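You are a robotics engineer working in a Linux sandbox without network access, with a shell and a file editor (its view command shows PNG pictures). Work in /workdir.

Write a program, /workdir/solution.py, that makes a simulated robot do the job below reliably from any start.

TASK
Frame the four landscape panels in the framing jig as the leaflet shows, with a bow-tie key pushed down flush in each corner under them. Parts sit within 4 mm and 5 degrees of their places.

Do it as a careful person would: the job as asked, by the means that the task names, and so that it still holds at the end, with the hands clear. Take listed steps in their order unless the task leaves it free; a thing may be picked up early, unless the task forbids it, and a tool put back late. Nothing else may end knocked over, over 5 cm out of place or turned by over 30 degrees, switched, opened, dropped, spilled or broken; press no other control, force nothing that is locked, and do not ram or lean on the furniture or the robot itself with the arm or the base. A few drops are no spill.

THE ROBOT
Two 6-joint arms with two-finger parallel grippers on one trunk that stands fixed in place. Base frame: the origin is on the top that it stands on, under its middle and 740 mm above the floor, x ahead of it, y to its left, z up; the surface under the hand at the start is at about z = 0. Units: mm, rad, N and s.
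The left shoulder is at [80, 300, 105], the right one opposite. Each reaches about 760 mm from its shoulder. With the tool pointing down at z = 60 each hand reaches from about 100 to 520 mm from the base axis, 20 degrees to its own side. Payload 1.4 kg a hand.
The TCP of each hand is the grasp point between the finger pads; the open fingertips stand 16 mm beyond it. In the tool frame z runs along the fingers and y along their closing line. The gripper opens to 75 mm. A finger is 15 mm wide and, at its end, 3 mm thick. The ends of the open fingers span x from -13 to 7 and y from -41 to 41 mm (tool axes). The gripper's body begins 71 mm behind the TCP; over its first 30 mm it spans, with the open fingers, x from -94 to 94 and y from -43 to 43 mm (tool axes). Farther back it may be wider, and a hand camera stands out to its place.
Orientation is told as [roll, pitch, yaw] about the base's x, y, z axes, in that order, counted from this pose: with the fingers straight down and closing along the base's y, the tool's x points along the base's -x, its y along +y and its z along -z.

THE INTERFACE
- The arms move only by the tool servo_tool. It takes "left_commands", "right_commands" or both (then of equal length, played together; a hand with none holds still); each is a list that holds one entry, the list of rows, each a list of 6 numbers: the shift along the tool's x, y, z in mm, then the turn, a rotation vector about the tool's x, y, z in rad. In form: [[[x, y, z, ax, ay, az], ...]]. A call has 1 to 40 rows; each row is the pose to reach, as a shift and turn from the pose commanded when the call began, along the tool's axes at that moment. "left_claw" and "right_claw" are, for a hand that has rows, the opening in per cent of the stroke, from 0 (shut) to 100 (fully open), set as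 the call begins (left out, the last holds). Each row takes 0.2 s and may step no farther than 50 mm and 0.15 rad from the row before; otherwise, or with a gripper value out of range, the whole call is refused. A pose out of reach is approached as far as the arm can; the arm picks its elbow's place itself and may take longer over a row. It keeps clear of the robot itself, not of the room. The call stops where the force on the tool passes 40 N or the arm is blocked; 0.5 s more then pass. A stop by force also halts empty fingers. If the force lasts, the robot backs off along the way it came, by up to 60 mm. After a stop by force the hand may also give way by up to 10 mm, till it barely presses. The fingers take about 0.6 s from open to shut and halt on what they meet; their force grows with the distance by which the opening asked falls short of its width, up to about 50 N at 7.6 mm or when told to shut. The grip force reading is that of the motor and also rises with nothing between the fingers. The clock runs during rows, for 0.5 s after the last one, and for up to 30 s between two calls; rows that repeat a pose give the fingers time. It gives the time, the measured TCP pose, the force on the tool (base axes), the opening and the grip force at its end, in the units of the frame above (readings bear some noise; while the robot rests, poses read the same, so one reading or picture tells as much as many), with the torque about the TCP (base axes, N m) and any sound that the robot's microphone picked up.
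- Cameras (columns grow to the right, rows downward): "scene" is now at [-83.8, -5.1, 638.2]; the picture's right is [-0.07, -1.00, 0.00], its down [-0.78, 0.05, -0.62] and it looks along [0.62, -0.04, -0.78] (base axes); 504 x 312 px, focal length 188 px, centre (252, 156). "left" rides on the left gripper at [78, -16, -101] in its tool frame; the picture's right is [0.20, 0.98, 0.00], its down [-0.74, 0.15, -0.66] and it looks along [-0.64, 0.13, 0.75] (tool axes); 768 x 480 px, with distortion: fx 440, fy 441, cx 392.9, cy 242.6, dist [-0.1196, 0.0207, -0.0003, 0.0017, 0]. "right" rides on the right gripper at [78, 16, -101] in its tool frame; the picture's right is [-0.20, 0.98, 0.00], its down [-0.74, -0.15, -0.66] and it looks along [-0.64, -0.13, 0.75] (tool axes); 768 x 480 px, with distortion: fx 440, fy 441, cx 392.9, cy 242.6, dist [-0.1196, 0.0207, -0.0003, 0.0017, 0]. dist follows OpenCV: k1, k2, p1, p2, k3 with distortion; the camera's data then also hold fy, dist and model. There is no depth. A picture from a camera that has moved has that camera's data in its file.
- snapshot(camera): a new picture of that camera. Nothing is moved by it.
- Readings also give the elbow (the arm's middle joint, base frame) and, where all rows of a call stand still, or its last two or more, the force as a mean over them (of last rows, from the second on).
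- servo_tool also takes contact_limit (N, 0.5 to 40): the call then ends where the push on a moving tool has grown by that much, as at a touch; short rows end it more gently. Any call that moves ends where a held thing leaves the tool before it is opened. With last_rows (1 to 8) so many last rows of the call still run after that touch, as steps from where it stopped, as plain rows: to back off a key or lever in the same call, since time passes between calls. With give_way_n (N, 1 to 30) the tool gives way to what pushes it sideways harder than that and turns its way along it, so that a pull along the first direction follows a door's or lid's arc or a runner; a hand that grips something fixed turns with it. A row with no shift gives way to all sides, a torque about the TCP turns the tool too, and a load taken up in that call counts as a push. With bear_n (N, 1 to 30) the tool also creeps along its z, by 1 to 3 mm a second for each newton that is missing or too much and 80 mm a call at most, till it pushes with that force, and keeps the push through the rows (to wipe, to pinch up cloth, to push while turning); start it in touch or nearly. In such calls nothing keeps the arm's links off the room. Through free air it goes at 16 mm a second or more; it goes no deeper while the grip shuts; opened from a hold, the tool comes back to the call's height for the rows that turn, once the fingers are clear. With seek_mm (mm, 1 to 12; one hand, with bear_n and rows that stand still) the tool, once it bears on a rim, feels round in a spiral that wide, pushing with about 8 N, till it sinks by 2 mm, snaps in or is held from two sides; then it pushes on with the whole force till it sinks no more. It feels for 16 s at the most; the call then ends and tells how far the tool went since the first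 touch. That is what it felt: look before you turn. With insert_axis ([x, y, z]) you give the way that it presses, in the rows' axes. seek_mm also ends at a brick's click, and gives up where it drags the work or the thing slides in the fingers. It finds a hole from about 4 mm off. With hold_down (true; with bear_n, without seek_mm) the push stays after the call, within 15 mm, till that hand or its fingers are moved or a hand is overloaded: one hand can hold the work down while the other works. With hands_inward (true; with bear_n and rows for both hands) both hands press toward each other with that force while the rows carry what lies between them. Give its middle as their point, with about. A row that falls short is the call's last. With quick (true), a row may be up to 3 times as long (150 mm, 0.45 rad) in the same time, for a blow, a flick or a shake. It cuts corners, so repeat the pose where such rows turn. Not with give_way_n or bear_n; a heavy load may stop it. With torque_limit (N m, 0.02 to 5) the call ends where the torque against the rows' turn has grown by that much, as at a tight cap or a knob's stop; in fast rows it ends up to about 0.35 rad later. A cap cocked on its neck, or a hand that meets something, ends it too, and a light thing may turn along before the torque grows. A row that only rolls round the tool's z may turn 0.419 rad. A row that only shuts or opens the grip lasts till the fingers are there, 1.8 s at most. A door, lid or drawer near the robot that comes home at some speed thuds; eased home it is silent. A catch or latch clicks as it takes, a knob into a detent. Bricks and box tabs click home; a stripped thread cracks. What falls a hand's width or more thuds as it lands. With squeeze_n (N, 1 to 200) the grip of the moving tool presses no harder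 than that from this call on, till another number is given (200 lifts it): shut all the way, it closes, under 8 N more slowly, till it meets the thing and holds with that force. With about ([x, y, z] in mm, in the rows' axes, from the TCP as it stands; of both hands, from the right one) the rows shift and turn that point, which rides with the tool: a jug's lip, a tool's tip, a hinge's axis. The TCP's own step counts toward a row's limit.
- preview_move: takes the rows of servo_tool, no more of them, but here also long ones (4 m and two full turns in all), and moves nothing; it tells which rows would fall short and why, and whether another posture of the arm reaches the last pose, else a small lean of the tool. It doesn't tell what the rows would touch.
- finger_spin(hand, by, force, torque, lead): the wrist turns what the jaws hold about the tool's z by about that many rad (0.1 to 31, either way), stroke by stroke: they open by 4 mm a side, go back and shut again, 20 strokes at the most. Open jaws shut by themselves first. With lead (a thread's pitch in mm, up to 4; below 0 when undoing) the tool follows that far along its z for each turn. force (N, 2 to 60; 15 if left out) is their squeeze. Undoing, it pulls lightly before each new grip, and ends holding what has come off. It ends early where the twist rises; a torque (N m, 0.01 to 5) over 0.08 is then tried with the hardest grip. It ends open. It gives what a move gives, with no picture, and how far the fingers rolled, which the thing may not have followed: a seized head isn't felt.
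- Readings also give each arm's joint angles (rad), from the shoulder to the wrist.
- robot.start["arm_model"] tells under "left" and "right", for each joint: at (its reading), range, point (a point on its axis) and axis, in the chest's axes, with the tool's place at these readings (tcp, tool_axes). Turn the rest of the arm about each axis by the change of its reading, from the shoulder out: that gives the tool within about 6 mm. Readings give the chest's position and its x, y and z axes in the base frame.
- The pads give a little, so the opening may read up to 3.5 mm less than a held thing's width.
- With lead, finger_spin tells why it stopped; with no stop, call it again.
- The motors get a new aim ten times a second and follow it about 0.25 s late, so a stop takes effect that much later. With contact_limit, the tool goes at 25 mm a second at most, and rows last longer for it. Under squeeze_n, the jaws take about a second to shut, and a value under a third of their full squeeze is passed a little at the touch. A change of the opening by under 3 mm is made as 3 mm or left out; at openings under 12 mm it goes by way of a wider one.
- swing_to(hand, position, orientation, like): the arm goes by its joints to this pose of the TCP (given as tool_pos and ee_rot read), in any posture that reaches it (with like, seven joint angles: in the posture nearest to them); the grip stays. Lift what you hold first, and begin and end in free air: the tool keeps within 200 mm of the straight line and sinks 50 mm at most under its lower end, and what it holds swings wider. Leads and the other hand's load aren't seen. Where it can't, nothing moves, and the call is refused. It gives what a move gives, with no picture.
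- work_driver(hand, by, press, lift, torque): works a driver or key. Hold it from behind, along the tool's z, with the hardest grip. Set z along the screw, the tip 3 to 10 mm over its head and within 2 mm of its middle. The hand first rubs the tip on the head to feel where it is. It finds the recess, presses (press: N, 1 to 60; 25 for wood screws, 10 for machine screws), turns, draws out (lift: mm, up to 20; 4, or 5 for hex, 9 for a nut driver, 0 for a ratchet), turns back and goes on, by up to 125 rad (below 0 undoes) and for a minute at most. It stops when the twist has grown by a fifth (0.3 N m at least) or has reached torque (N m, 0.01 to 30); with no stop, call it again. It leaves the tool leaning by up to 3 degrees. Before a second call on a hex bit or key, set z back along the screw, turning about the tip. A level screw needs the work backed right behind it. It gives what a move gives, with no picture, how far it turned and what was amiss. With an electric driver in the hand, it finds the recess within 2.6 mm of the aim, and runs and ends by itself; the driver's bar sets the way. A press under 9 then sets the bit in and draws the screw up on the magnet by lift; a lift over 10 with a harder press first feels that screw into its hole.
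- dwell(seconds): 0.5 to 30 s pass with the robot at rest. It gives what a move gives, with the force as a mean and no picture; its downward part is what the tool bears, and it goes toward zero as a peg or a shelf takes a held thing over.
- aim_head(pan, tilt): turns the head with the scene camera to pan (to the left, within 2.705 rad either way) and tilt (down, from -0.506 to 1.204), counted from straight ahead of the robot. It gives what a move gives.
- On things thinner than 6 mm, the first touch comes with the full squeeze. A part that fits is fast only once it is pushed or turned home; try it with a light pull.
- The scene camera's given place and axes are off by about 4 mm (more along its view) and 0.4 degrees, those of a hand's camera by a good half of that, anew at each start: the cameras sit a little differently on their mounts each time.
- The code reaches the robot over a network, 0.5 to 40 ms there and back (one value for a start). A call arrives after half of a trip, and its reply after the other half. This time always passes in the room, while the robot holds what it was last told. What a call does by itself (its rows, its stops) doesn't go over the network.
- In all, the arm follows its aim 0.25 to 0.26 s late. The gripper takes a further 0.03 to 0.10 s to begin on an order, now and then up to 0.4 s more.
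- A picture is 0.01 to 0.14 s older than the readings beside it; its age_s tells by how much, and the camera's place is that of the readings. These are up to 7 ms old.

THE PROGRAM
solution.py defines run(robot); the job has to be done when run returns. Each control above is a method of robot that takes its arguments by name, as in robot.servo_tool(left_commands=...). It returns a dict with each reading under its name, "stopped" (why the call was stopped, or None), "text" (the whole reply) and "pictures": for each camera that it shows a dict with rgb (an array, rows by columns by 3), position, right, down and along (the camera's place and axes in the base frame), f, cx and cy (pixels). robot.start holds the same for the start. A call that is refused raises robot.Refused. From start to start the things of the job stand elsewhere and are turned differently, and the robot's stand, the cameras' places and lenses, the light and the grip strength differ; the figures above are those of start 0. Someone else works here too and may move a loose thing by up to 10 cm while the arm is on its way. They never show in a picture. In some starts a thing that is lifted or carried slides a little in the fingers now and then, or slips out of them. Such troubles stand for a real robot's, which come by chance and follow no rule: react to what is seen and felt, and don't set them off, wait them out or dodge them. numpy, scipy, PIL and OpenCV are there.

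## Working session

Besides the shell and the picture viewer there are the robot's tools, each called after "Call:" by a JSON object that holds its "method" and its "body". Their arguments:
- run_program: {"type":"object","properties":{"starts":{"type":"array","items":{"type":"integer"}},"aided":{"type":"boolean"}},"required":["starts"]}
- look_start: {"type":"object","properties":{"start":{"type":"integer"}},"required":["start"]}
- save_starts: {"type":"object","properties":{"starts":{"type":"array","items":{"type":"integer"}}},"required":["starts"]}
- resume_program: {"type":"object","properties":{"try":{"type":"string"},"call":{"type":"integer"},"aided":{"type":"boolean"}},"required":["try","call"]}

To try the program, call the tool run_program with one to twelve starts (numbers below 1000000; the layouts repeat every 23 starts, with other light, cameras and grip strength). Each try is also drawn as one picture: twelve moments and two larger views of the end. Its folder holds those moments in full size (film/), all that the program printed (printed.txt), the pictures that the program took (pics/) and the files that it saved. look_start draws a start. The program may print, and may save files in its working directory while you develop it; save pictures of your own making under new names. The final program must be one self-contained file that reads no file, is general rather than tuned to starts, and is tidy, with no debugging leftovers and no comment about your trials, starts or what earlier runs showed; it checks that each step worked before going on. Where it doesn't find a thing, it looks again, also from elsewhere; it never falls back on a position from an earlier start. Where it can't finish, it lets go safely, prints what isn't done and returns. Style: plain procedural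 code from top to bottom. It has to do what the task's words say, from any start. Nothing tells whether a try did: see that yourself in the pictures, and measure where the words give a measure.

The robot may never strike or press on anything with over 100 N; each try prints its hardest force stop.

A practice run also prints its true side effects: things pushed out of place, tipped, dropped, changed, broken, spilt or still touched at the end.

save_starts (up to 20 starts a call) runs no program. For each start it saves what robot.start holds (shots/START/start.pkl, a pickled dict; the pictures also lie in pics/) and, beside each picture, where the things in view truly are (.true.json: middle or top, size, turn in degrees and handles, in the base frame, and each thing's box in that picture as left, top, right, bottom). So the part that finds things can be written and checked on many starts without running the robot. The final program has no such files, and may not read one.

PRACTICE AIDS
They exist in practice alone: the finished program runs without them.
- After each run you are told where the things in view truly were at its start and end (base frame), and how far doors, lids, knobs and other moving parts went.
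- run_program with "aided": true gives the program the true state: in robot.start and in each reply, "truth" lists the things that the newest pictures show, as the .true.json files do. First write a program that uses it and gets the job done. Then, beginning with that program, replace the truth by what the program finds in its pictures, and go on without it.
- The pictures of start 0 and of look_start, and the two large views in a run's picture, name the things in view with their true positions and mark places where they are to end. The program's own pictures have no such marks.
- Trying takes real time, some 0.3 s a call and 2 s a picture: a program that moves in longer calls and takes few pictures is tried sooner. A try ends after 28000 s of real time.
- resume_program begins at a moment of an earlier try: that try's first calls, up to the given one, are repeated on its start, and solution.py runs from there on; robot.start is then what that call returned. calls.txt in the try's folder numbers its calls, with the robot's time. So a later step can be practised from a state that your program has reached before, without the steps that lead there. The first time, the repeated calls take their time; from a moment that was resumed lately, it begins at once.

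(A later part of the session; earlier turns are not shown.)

View /workdir/pics/a.png

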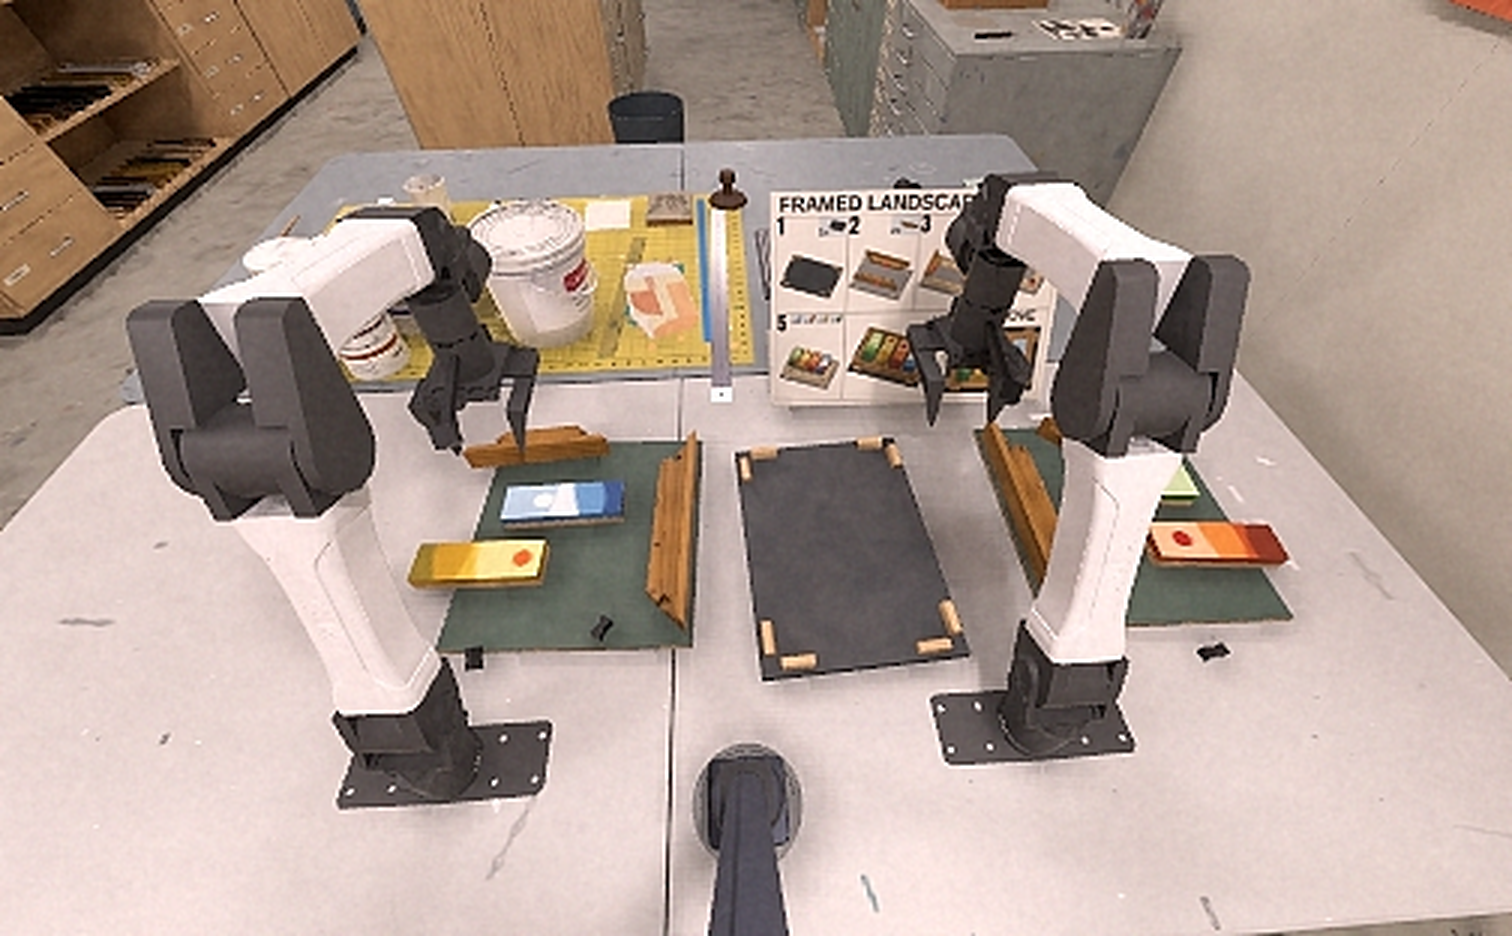

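View /workdir/pics/b.png

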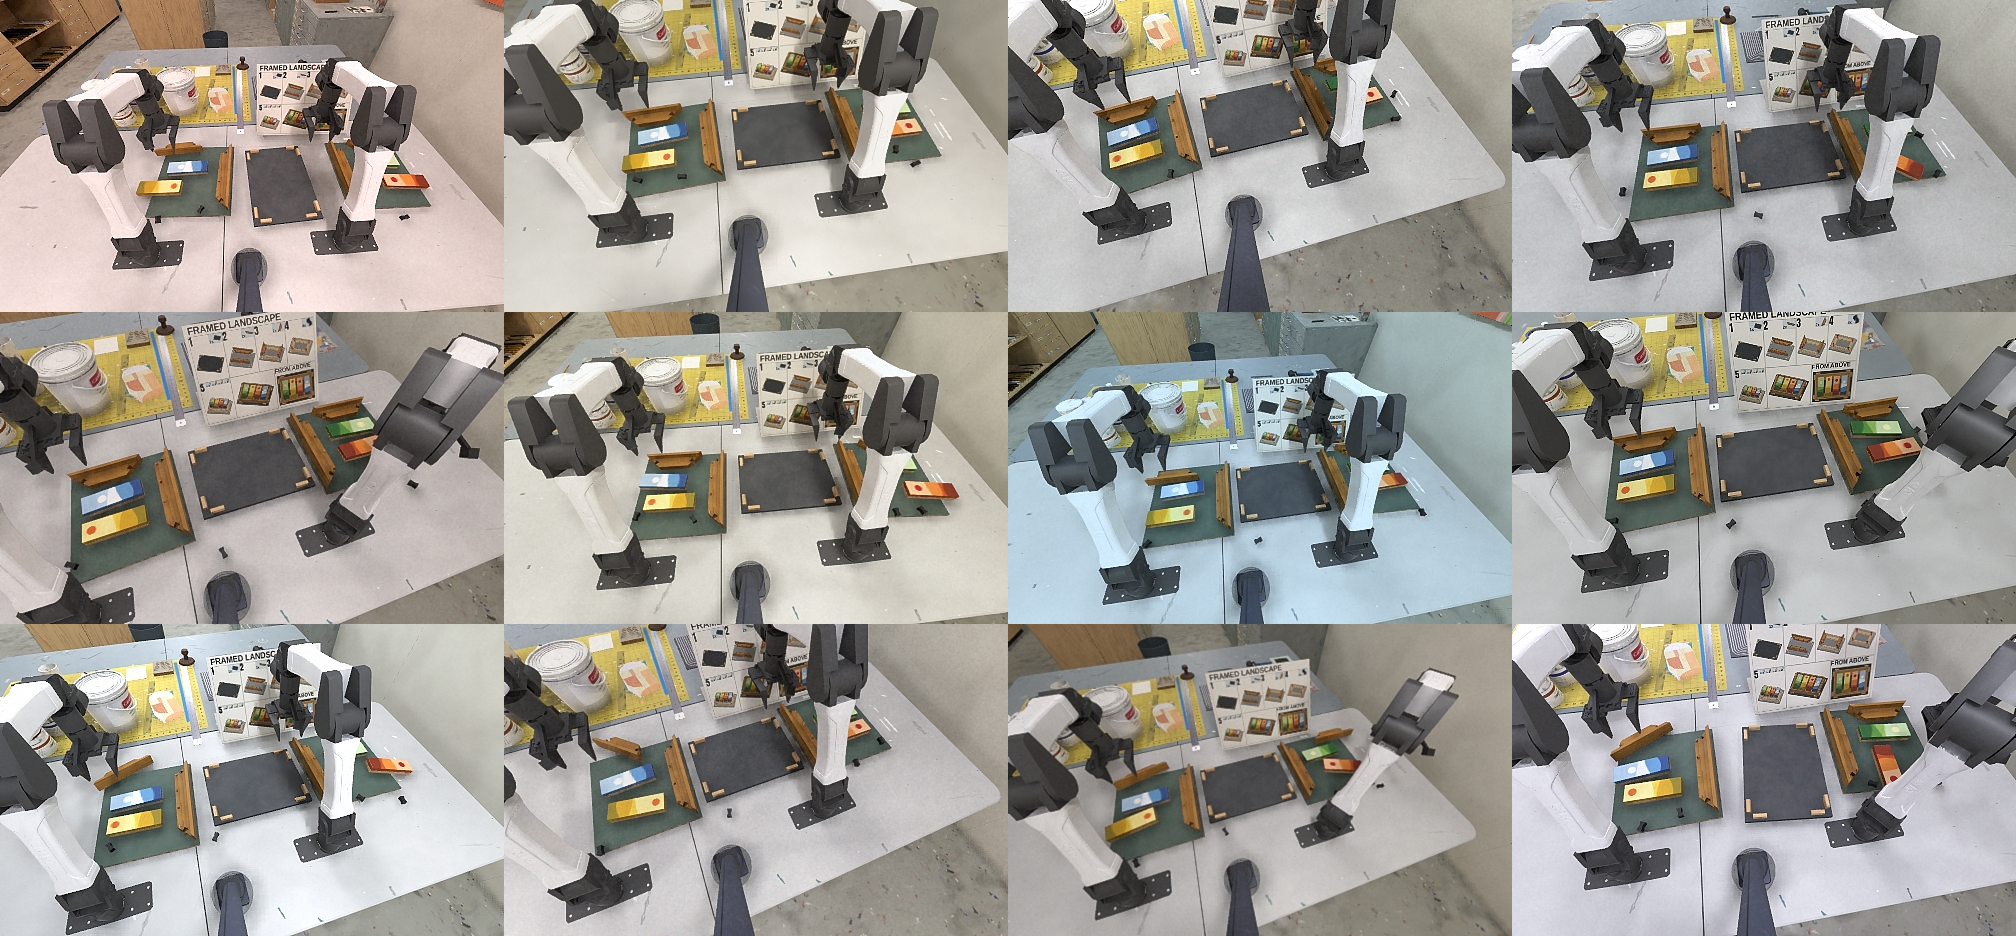

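```bash
cd /workdir; mkdir -p dev; cat > dev/base0.py <<'E'
import numpy as np, time, pickle
from scipy.spatial.transform import Rotation as Rot
R0=np.diag([-1.,1,-1])
def rot_of(rpy): return Rot.from_euler('xyz',rpy).as_matrix()@R0
def rpy_of(R): return Rot.from_matrix(R@R0).as_euler('xyz')
CMD={}
LAST={}
def init(robot):
    for h in ('left','right'):
        CMD[h]=(np.array(robot.start[h+'_tool_pos'],float),rot_of(robot.start[h+'_ee_rot']))
def rows_to(h,p,R,step=40,turn=0.12,hold=0):
    p0,Ra=CMD[h]
    d=Ra.T@(np.array(p,float)-p0); w=Rot.from_matrix(Ra.T@R).as_rotvec()
    n=int(max(1,np.ceil(np.linalg.norm(d)/step),np.ceil(np.linalg.norm(w)/turn)))
    rows=[list(map(float,np.r_[d,w]*(i+1)/n)) for i in range(n)]
    return rows+[rows[-1]]*hold
def move(robot,h,p,R,step=40,turn=0.12,hold=0,claw=None,**kw):
    rows=rows_to(h,p,R,step,turn,hold)
    a={h+'_commands':[rows]}
    if claw is not None: a[h+'_claw']=claw
    t=time.time()
    r=robot.servo_tool(**a,**kw)
    CMD[h]=(np.array(p,float),R)
    print(h,'cmd',np.round(p,1),np.round(rpy_of(R),3),'got',r[h+'_tool_pos'],r[h+'_ee_rot'],'F',r[h+'_force'],'w',r[h+'_grip_width'],'stop',r['stopped'],'t',r['t'],'real %.2f'%(time.time()-t),list(r['pictures']))
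    return r
E
cat dev/base0.py > solution.py; cat >> solution.py <<'E'
def run(robot):
    init(robot)
    print(robot.start.keys())
    r=move(robot,'right',[380,-290,230],rot_of([0,-0.5,0]))
    print(r['text']); print(r.keys())
    t=time.time(); r=robot.snapshot(camera='right'); print(time.time()-t); print(r['text']); print(r.keys())
    for p,pitch in [([420,-290,260],-0.7),([480,-370,240],-0.6),([480,-200,240],-0.6),([450,-370,160],-0.6),([450,-200,160],-0.6),([450,-290,160],-0.6)]:
        r=move(robot,'right',p,rot_of([0,pitch,0]))
        r=robot.snapshot(camera='right')
    r=move(robot,'right',[400,-290,260],rot_of([0,0,0]))
    print(robot.preview_move(right_commands=[[[0,0,100,0,0,0],[-400,0,100,0,0,0]]]))
    print(robot.aim_head(pan=0,tilt=1.0)['text'])
    print(robot.dwell(seconds=0.5)['text'])
E
```

```text
(no output)
```

Call:
{"method": "run_program", "body": {"starts": [0], "aided": true}}

```text
start 0: the program ran to its end; ended at 13 s after 18 calls; force stops 0; side effects: none; picture: runs/004_start0/film.png
truly, at the start (base frame, mm): framing jig middle [287.0, -130.0, 13.0], turned 3.0 degrees; long frame rail middle [319.0, 79.0, 27.0], turned -2.0 degrees; short frame rail middle [470.0, 271.0, 27.0], turned -86.0 degrees; bow-tie key middle [187.0, 156.0, 16.0], turned 151.0 degrees; bow-tie key middle [162.0, 295.0, 13.0], turned -174.0 degrees; long frame rail middle [312.0, -390.0, 27.0], turned 178.0 degrees; short frame rail middle [426.0, -547.0, 27.0], turned 88.0 degrees; bow-tie key middle [119.0, -528.0, 7.0], turned -81.0 degrees; green landscape panel middle [343.0, -534.0, 21.0], turned 175.0 degrees; yellow landscape panel middle [276.0, 312.0, 21.0], turned 179.0 degrees; orange landscape panel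 middle [246.0, -591.0, 21.0], turned -5.0 degrees; blue landscape panel middle [360.0, 221.0, 21.0], turned 1.0 degrees; moulding board middle [323.0, 192.0, 5.0], turned -92.0 degrees; framing leaflet middle [628.0, -279.0, 133.0], turned -92.0 degrees; picture board middle [309.0, -504.0, 5.0], turned -92.0 degrees; paint pail middle [778.0, 307.0, 88.0], turned 12.0 degrees
truly, at the end (base frame, mm): framing jig middle [287.0, -130.0, 13.0], turned 3.0 degrees; long frame rail middle [319.0, 79.0, 27.0], turned -2.0 degrees; short frame rail middle [470.0, 271.0, 27.0], turned -86.0 degrees; bow-tie key middle [187.0, 156.0, 16.0], turned 151.0 degrees; bow-tie key middle [162.0, 295.0, 13.0], turned -174.0 degrees; long frame rail middle [312.0, -390.0, 27.0], turned 178.0 degrees; short frame rail middle [426.0, -547.0, 27.0], turned 88.0 degrees; bow-tie key middle [119.0, -528.0, 7.0], turned -81.0 degrees; green landscape panel middle [343.0, -534.0, 21.0], turned 175.0 degrees; yellow landscape panel middle [276.0, 312.0, 21.0], turned 179.0 degrees; orange landscape panel middle [246.0, -591.0, 21.0], turned -5.0 degrees; blue landscape panel middle [360.0, 221.0, 21.0], turned 1.0 degrees; moulding board middle [323.0, 192.0, 5.0], turned -92.0 degrees; framing leaflet middle [628.0, -279.0, 133.0], turned -92.0 degrees; picture board middle [309.0, -504.0, 5.0], turned -92.0 degrees; paint pail middle [778.0, 307.0, 88.0], turned 12.0 degrees
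ow landscape panel', 'centre': [276.0, 312.0, 21.0], 'size': [50.0, 152.0, 24.0], 'yaw': 179.0, 'tilt': 0, 'foot_top_z': [9.0, 33.0]}, {'name': 'orange landscape panel', 'centre': [246.0, -591.0, 21.0], 'size': [50.0, 152.0, 24.0], 'yaw': -5.0, 'tilt': 0, 'foot_top_z': [9.0, 33.0]}, {'name': 'blue landscape panel', 'centre': [360.0, 221.0, 21.0], 'size': [50.0, 152.0, 24.0], 'yaw': 1.0, 'tilt': 0, 'foot_top_z': [9.0, 33.0]}, {'name': 'moulding board', 'centre': [323.0, 192.0, 5.0], 'size': [290.0, 310.0, 9.0], 'yaw': -92.0, 'tilt': 0, 'foot_top_z': [0.0, 9.0]}, {'name': 'framing leaflet', 'centre': [628.0, -279.0, 133.0], 'size': [420.0, 193.0, 265.0], 'yaw': -92.0, 'tilt': 0, 'foot_top_z': [0.0, 265.0]}, {'name': 'picture board', 'centre': [309.0, -504.0, 5.0], 'size': [290.0, 310.0, 9.0], 'yaw': -92.0, 'tilt': 0, 'foot_top_z': [0.0, 9.0]}, {'name': 'paint pail', 'centre': [778.0, 307.0, 88.0], 'size': [174.0, 170.0, 172.0], 'yaw': 12.0, 'tilt': 0, 'foot_top_z': [2.0, 174.0]}], 'pictures': {}}
t: 11.9
left_tool_pos: [392.1, 295.6, 113.3]
left_ee_rot: [-0.007, 0.037, 0.002]
left_force: [-0.3, 0.2, -0.2]
left_ft_torque: [0.01, 0.0, 0.01]
left_grip_width: 75.0
left_finger_force: 0.0
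left_joint angles: [0.009, 0.44, 0.0, 1.339, 1.4, 1.564, 0.01]
left_elbow: [193.0, 299.1, 343.9]
right_tool_pos: [419.1, -289.1, 219.3]
right_ee_rot: [-0.003, -0.262, 0.0]
right_force: [-4.1, 0.5, -3.4]
right_ft_torque: [-0.02, -0.02, -0.02]
right_grip_width: 75.0
right_finger_force: 0.1
right_joint angles: [0.033, 0.36, 0.0, 0.998, 1.524, 1.583, 0.031]
right_elbow: [173.0, -296.0, 352.0]
chest position: [0.1, 0.0, 105.2]
chest axes: [[1.0, 0.0, 0.0], [0.0, 1.0, 0.0], [0.0, 0.0, 1.0]]
head pan, tilt: [0.0, 1.0]
t: 12.9
left_tool_pos: [392.1, 295.6, 113.3]
left_ee_rot: [-0.007, 0.037, 0.002]
left_force: [1.0, -0.4, 0.0]
left_mean force: [-0.03, -0.02, 0.13]
left_ft_torque: [-0.03, 0.0, -0.01]
left_grip_width: 75.0
left_finger_force: 0.1
left_joint angles: [0.009, 0.44, 0.0, 1.339, 1.4, 1.564, 0.01]
left_elbow: [193.0, 299.1, 343.9]
right_tool_pos: [419.1, -289.1, 219.3]
right_ee_rot: [-0.003, -0.262, 0.0]
right_force: [-4.1, 0.1, -3.1]
right_mean force: [-4.2, -0.02, -3.21]
right_ft_torque: [0.0, -0.04, -0.01]
right_grip_width: 75.0
right_finger_force: 0.0
right_joint angles: [0.033, 0.36, 0.0, 0.998, 1.524, 1.583, 0.031]
right_elbow: [173.0, -296.0, 352.0]
chest position: [0.1, 0.0, 105.2]
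chest axes: [[1.0, 0.0, 0.0], [0.0, 1.0, 0.0], [0.0, 0.0, 1.0]]
head pan, tilt: [0.0, 1.0]
```

```bash
cd /workdir; ls -R runs/004_start0 | head -60; cut -c1-900 runs/004_start0/printed.txt | head -90; cat runs/004_start0/calls.txt | cut -c1-200
```

```text
runs/004_start0:
calls.txt
film
film.png
pics
printed.txt
solution.py

runs/004_start0/film:
00_0s.png
01_0s.png
02_5s.png
03_5s.png
04_5s.png
05_5s.png
06_11s.png
07_11s.png
08_11s.png
09_11s.png
10_13s.png
11_13s.png

runs/004_start0/pics:
000_left.json
000_left.png
000_right.json
000_right.png
000_scene.json
000_scene.png
002_right.json
002_right.png
004_right.json
004_right.png
006_right.json
006_right.png
009_right.json
009_right.png
011_right.json
011_right.png
013_right.json
013_right.png
015_right.json
015_right.png
dict_keys(['stopped', 'text', 't', 'left_tool_pos', 'left_ee_rot', 'left_force', 'left_ft_torque', 'left_grip_width', 'left_finger_force', 'left_joint angles', 'left_elbow', 'right_tool_pos', 'right_ee_rot', 'right_force', 'right_ft_torque', 'right_grip_width', 'right_finger_force', 'right_joint angles', 'right_elbow', 'chest position', 'chest axes', 'head pan, tilt', 'truth', 'pictures', 'arm_model'])
right cmd [ 380 -290  230] [ 0.  -0.5  0. ] got [380.3, -289.9, 229.5] [0.004, -0.491, -0.002] F [4.9, -1.3, 4.4] w 75.0 stop None t 1.6 real 1.15 []
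t: 1.6
left_tool_pos: [392.1, 295.6, 113.3]
left_ee_rot: [-0.007, 0.037, 0.002]
left_force: [1.2, -0.4, 0.4]
left_ft_torque: [-0.01, 0.05, -0.01]
left_grip_width: 75.0
left_finger_force: 0.0
left_joint angles: [0.009, 0.44, 0.0, 1.339, 1.398, 1.564, 0.01]
left_elbow: [193.0, 299.1, 343.9]
right_tool_pos: [380.3, -289.9, 229.5]
right_ee_rot: [0.004, -0.491, -0.002]
right_force: [4.9, -1.3, 4.4]
right_ft_torque: [0.04, 0.06, 0.07]
right_grip_width: 75.0
right_finger_force: 0.1
right_joint angles: [0.035, -0.031, 0.0, 1.464, 1.218, 1.585, 0.033]
right_elbow: [71.9, -299.8, 369.1]
right joints allow a turn about the tool's z of: [2.094, -2.094]
chest position: [0.1, 0.0, 105.2]
chest axes: [[1.0, 0.0, 0.0], [0.0, 1.0, 0.0], [0.0, 0.0, 1.0]]
head pan, tilt: [-0.068, 0.899]
dict_keys(['stopped', 'text', 't', 'left_tool_pos', 'left_ee_rot', 'left_force', 'left_ft_torque', 'left_grip_width', 'left_finger_force', 'left_joint angles', 'left_elbow', 'right_tool_pos', 'right_ee_rot', 'right_force', 'right_ft_torque', 'right_grip_width', 'right_finger_force', 'right_joint angles', 'right_elbow', "right joints allow a turn about the tool's z of", 'chest position', 'chest axes', 'head pan, tilt', 'truth', 'pictures'])
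0.9110591411590576
taken
dict_keys(['stopped', 'text', 'taken', 'truth', 'pictures'])
right cmd [ 420 -290  260] [ 0.  -0.7  0. ] got [418.0, -289.2, 252.2] [0.009, -0.67, -0.009] F [-2.0, -0.3, -4.5] w 75.0 stop None t 2.5 real 0.69 []
right cmd [ 480 -370  240] [ 0.  -0.6  0. ] got [479.4, -369.8, 241.3] [-0.003, -0.609, -0.005] F [-3.9, 0.9, -2.4] w 75.0 stop None t 3.6 real 0.83 []
right cmd [ 480 -200  240] [ 0.  -0.6  0. ] got [479.1, -200.2, 241.9] [0.009, -0.607, -0.003] F [-6.4, -2.5, -5.0] w 75.0 stop None t 5.2 real 1.11 []
right cmd [ 450 -370  160] [ 0.  -0.6  0. ] got [451.9, -369.1, 157.4] [-0.002, -0.586, -0.005] F [3.8, 0.8, 2.0] w 75.0 stop None t 6.8 real 1.13 []
right cmd [ 450 -200  160] [ 0.  -0.6  0. ] got [447.7, -199.3, 161.2] [0.007, -0.606, 0.0] F [-1.4, -1.5, 0.3] w 75.0 stop None t 8.3 real 1.12 []
right cmd [ 450 -290  160] [ 0.  -0.6  0. ] got [450.2, -288.3, 157.9] [-0.005, -0.592, -0.002] F [3.6, 0.6, 2.7] w 75.0 stop None t 9.4 real 0.84 []
right cmd [ 400 -290  260] [0. 0. 0.] got [419.1, -289.0, 219.2] [-0.003, -0.262, 0.0] F [-4.1, 0.7, -3.6] w 75.0 stop None t 10.8 real 0.86 []
{'stopped': None, 'text': 'right hand would fall short: row 2 (row 2: joint 4 at its end (1 is at the shoulder); short by 315.0 mm and 0.0 rad; no clear posture reaches the last pose from here)', 'right hand would fall short': 'row 2 (row 2: joint 4 at its end (1 is at the shoulder); short by 315.0 mm and 0.0 rad; no clear posture reaches the last pose from here)', 'truth': [{'name': 'framing jig', 'centre': [287.0, -130.0, 13.0], 'size': [324.0, 234.0, 26.0], 'yaw': 3.0, 'tilt': 0, 'foot_top_z': [0.0, 26.0]}, {'name': 'long frame rail', 'centre': [319.0, 79.0, 27.0], 'size': [286.0, 48.0, 36.0], 'yaw': -2.0, 'tilt': 0, 'foot_top_z': [9.0, 45.0]}, {'name': 'short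 frame rail', 'centre': [470.0, 271.0, 27.0], 'size': [196.0, 48.0, 36.0], 'yaw': -86.0, 'tilt': 0, 'foot_top_z': [9.0, 45.0]}, {'name': 'bow-tie key', 'centre': [187.0, 156.0, 16.0], 'size': [24.0, 14.0, 15.0], 'yaw': 151.0, 'ti
t: 11.9
left_tool_pos: [392.1, 295.6, 113.3]
left_ee_rot: [-0.007, 0.037, 0.002]
left_force: [-0.3, 0.2, -0.2]
left_ft_torque: [0.01, 0.0, 0.01]
left_grip_width: 75.0
left_finger_force: 0.0
left_joint angles: [0.009, 0.44, 0.0, 1.339, 1.4, 1.564, 0.01]
left_elbow: [193.0, 299.1, 343.9]
right_tool_pos: [419.1, -289.1, 219.3]
right_ee_rot: [-0.003, -0.262, 0.0]
right_force: [-4.1, 0.5, -3.4]
right_ft_torque: [-0.02, -0.02, -0.02]
right_grip_width: 75.0
right_finger_force: 0.1
right_joint angles: [0.033, 0.36, 0.0, 0.998, 1.524, 1.583, 0.031]
right_elbow: [173.0, -296.0, 352.0]
chest position: [0.1, 0.0, 105.2]
chest axes: [[1.0, 0.0, 0.0], [0.0, 1.0, 0.0], [0.0, 0.0, 1.0]]
head pan, tilt: [0.0, 1.0]
t: 12.9
left_tool_pos: [392.1, 295.6, 113.3]
left_ee_rot: [-0.007, 0.037, 0.002]
left_force: [1.0, -0.4, 0.0]
left_mean force: [-0.03, -0.02, 0.13]
left_ft_torque: [-0.03, 0.0, -0.01]
left_grip_width: 75.0
left_finger_force: 0.1
left_joint angles: [0.009, 0.44, 0.0, 1.339, 1.4, 1.564, 0.01]
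left_elbow: [193.0, 299.1, 343.9]
right_tool_pos: [419.1, -289.1, 219.3]
right_ee_rot: [-0.003, -0.262, 0.0]
right_force: [-4.1, 0.1, -3.1]
right_mean force: [-4.2, -0.02, -3.21]
right_ft_torque: [0.0, -0.04, -0.01]
right_grip_width: 75.0
right_finger_force: 0.0
right_joint angles: [0.033, 0.36, 0.0, 0.998, 1.524, 1.583, 0.031]
right_elbow: [173.0, -296.0, 352.0]
chest position: [0.1, 0.0, 105.2]
chest axes: [[1.0, 0.0, 0.0], [0.0, 1.0, 0.0], [0.0, 0.0, 1.0]]
head pan, tilt: [0.0, 1.0]
1 1.6 s servo_tool
2 1.6 s snapshot
3 2.5 s servo_tool
4 2.5 s snapshot
5 3.6 s servo_tool
6 3.7 s snapshot
7 5.2 s servo_tool
8 5.2 s snapshot
9 6.8 s servo_tool
10 6.8 s snapshot
11 8.3 s servo_tool
12 8.3 s snapshot
13 9.4 s servo_tool
14 9.4 s snapshot
15 10.8 s servo_tool
16 10.8 s preview_move
17 11.9 s aim_head
18 12.9 s dwell
```

View /workdir/runs/004_start0/film.png

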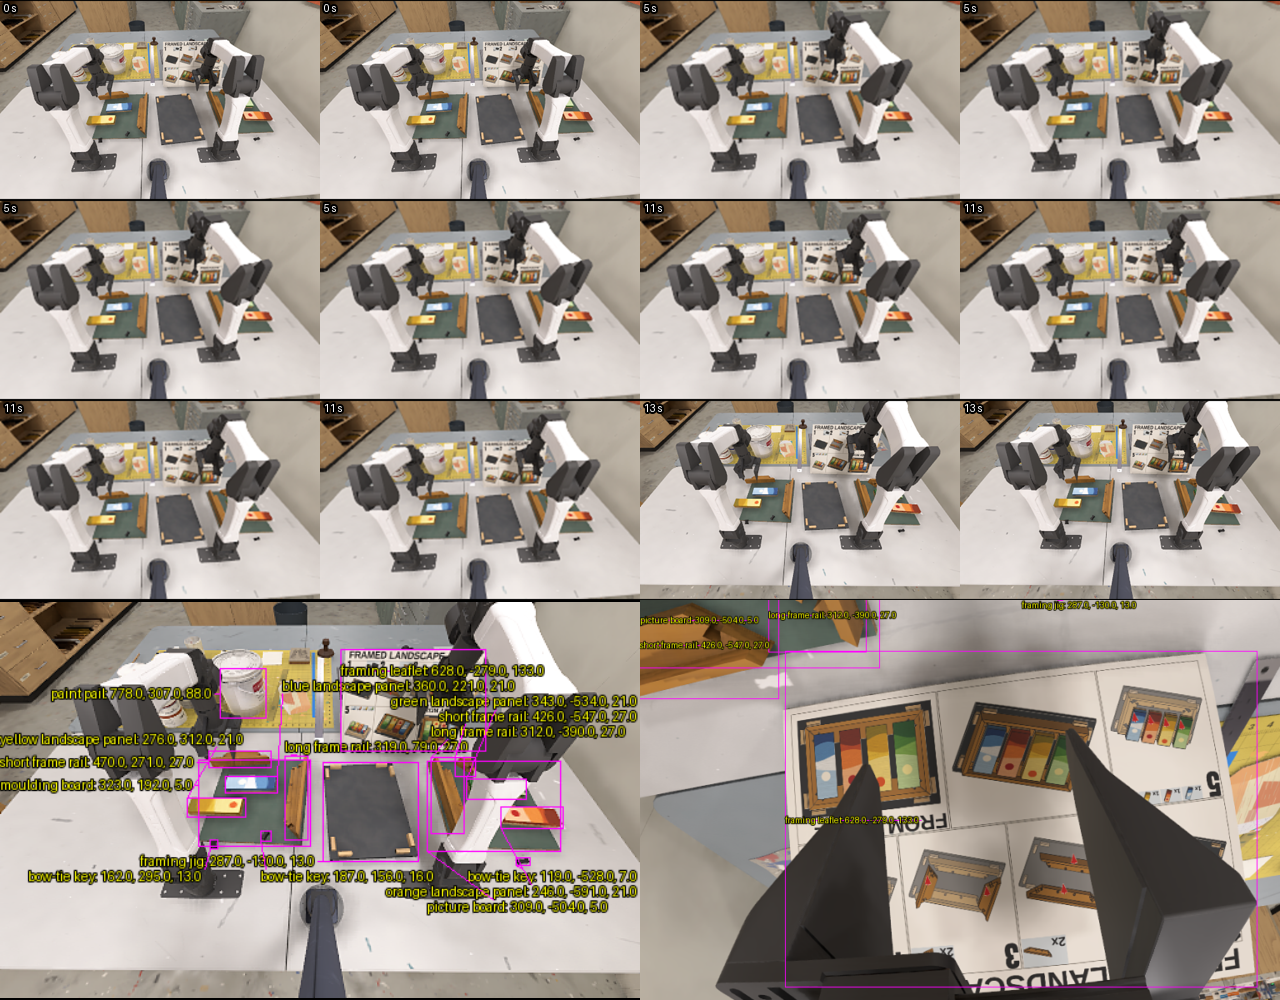

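```bash
cd /workdir; python3 -c "
from PIL import Image
W=Image.new('RGB',(768*2,480*3))
for i,n in enumerate(['002','006','009','011','013','015']): W.paste(Image.open(f'runs/004_start0/pics/{n}_right.png').rotate(180),((i%2)*768,(i//2)*480))
W.save('pics/b.png')
"
```

```text
(no output)
```

View /workdir/pics/b.png

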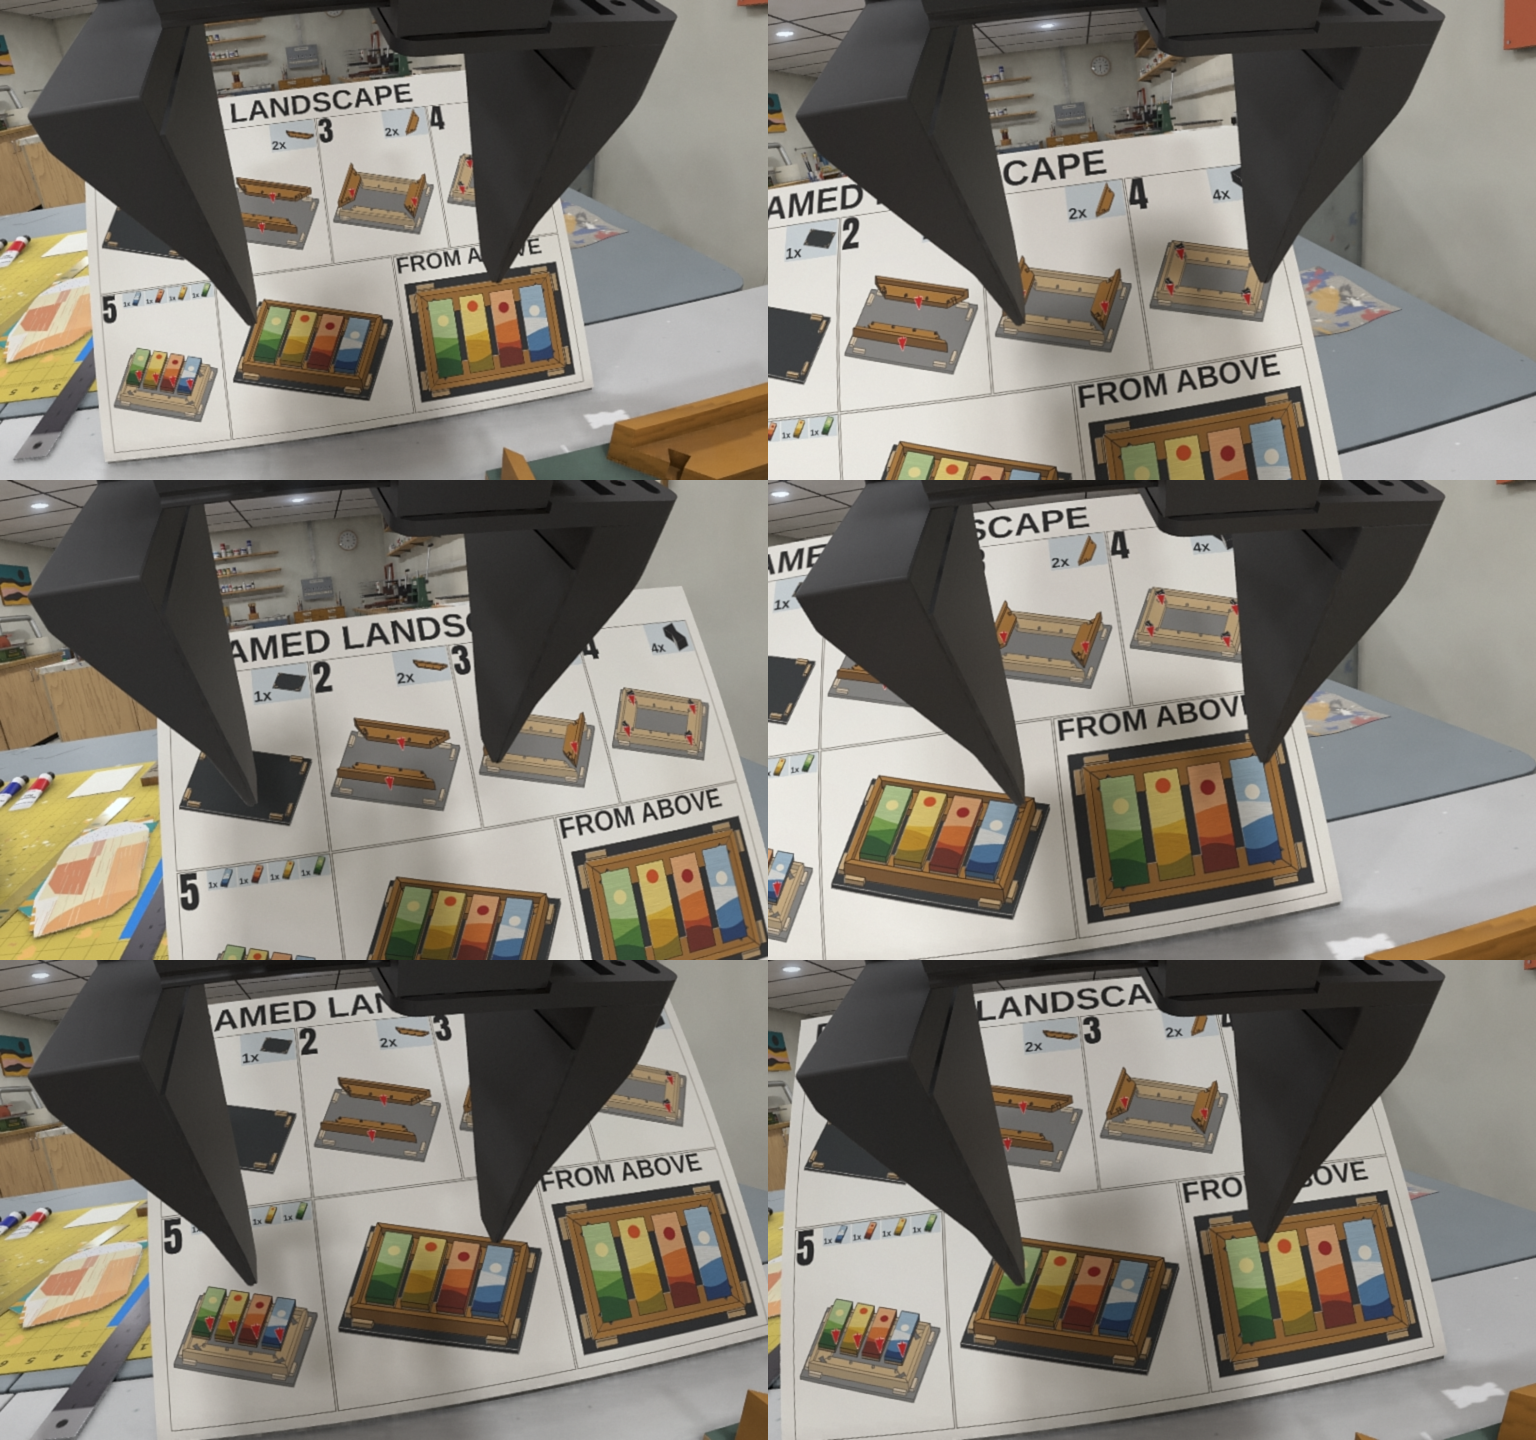

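```bash
cd /workdir; python3 -c "
from PIL import Image
a=Image.open('runs/004_start0/pics/011_right.png').rotate(180)
b=Image.open('runs/004_start0/pics/006_right.png').rotate(180)
W=Image.new('RGB',(1600,1400))
W.paste(a.crop((40,230,570,450)).resize((1590,660),Image.LANCZOS),(0,0))
W.paste(b.crop((60,210,530,390)).resize((1598,612),Image.LANCZOS),(0,680))
W.save('pics/b.png')
"
```

```text
(no output)
```

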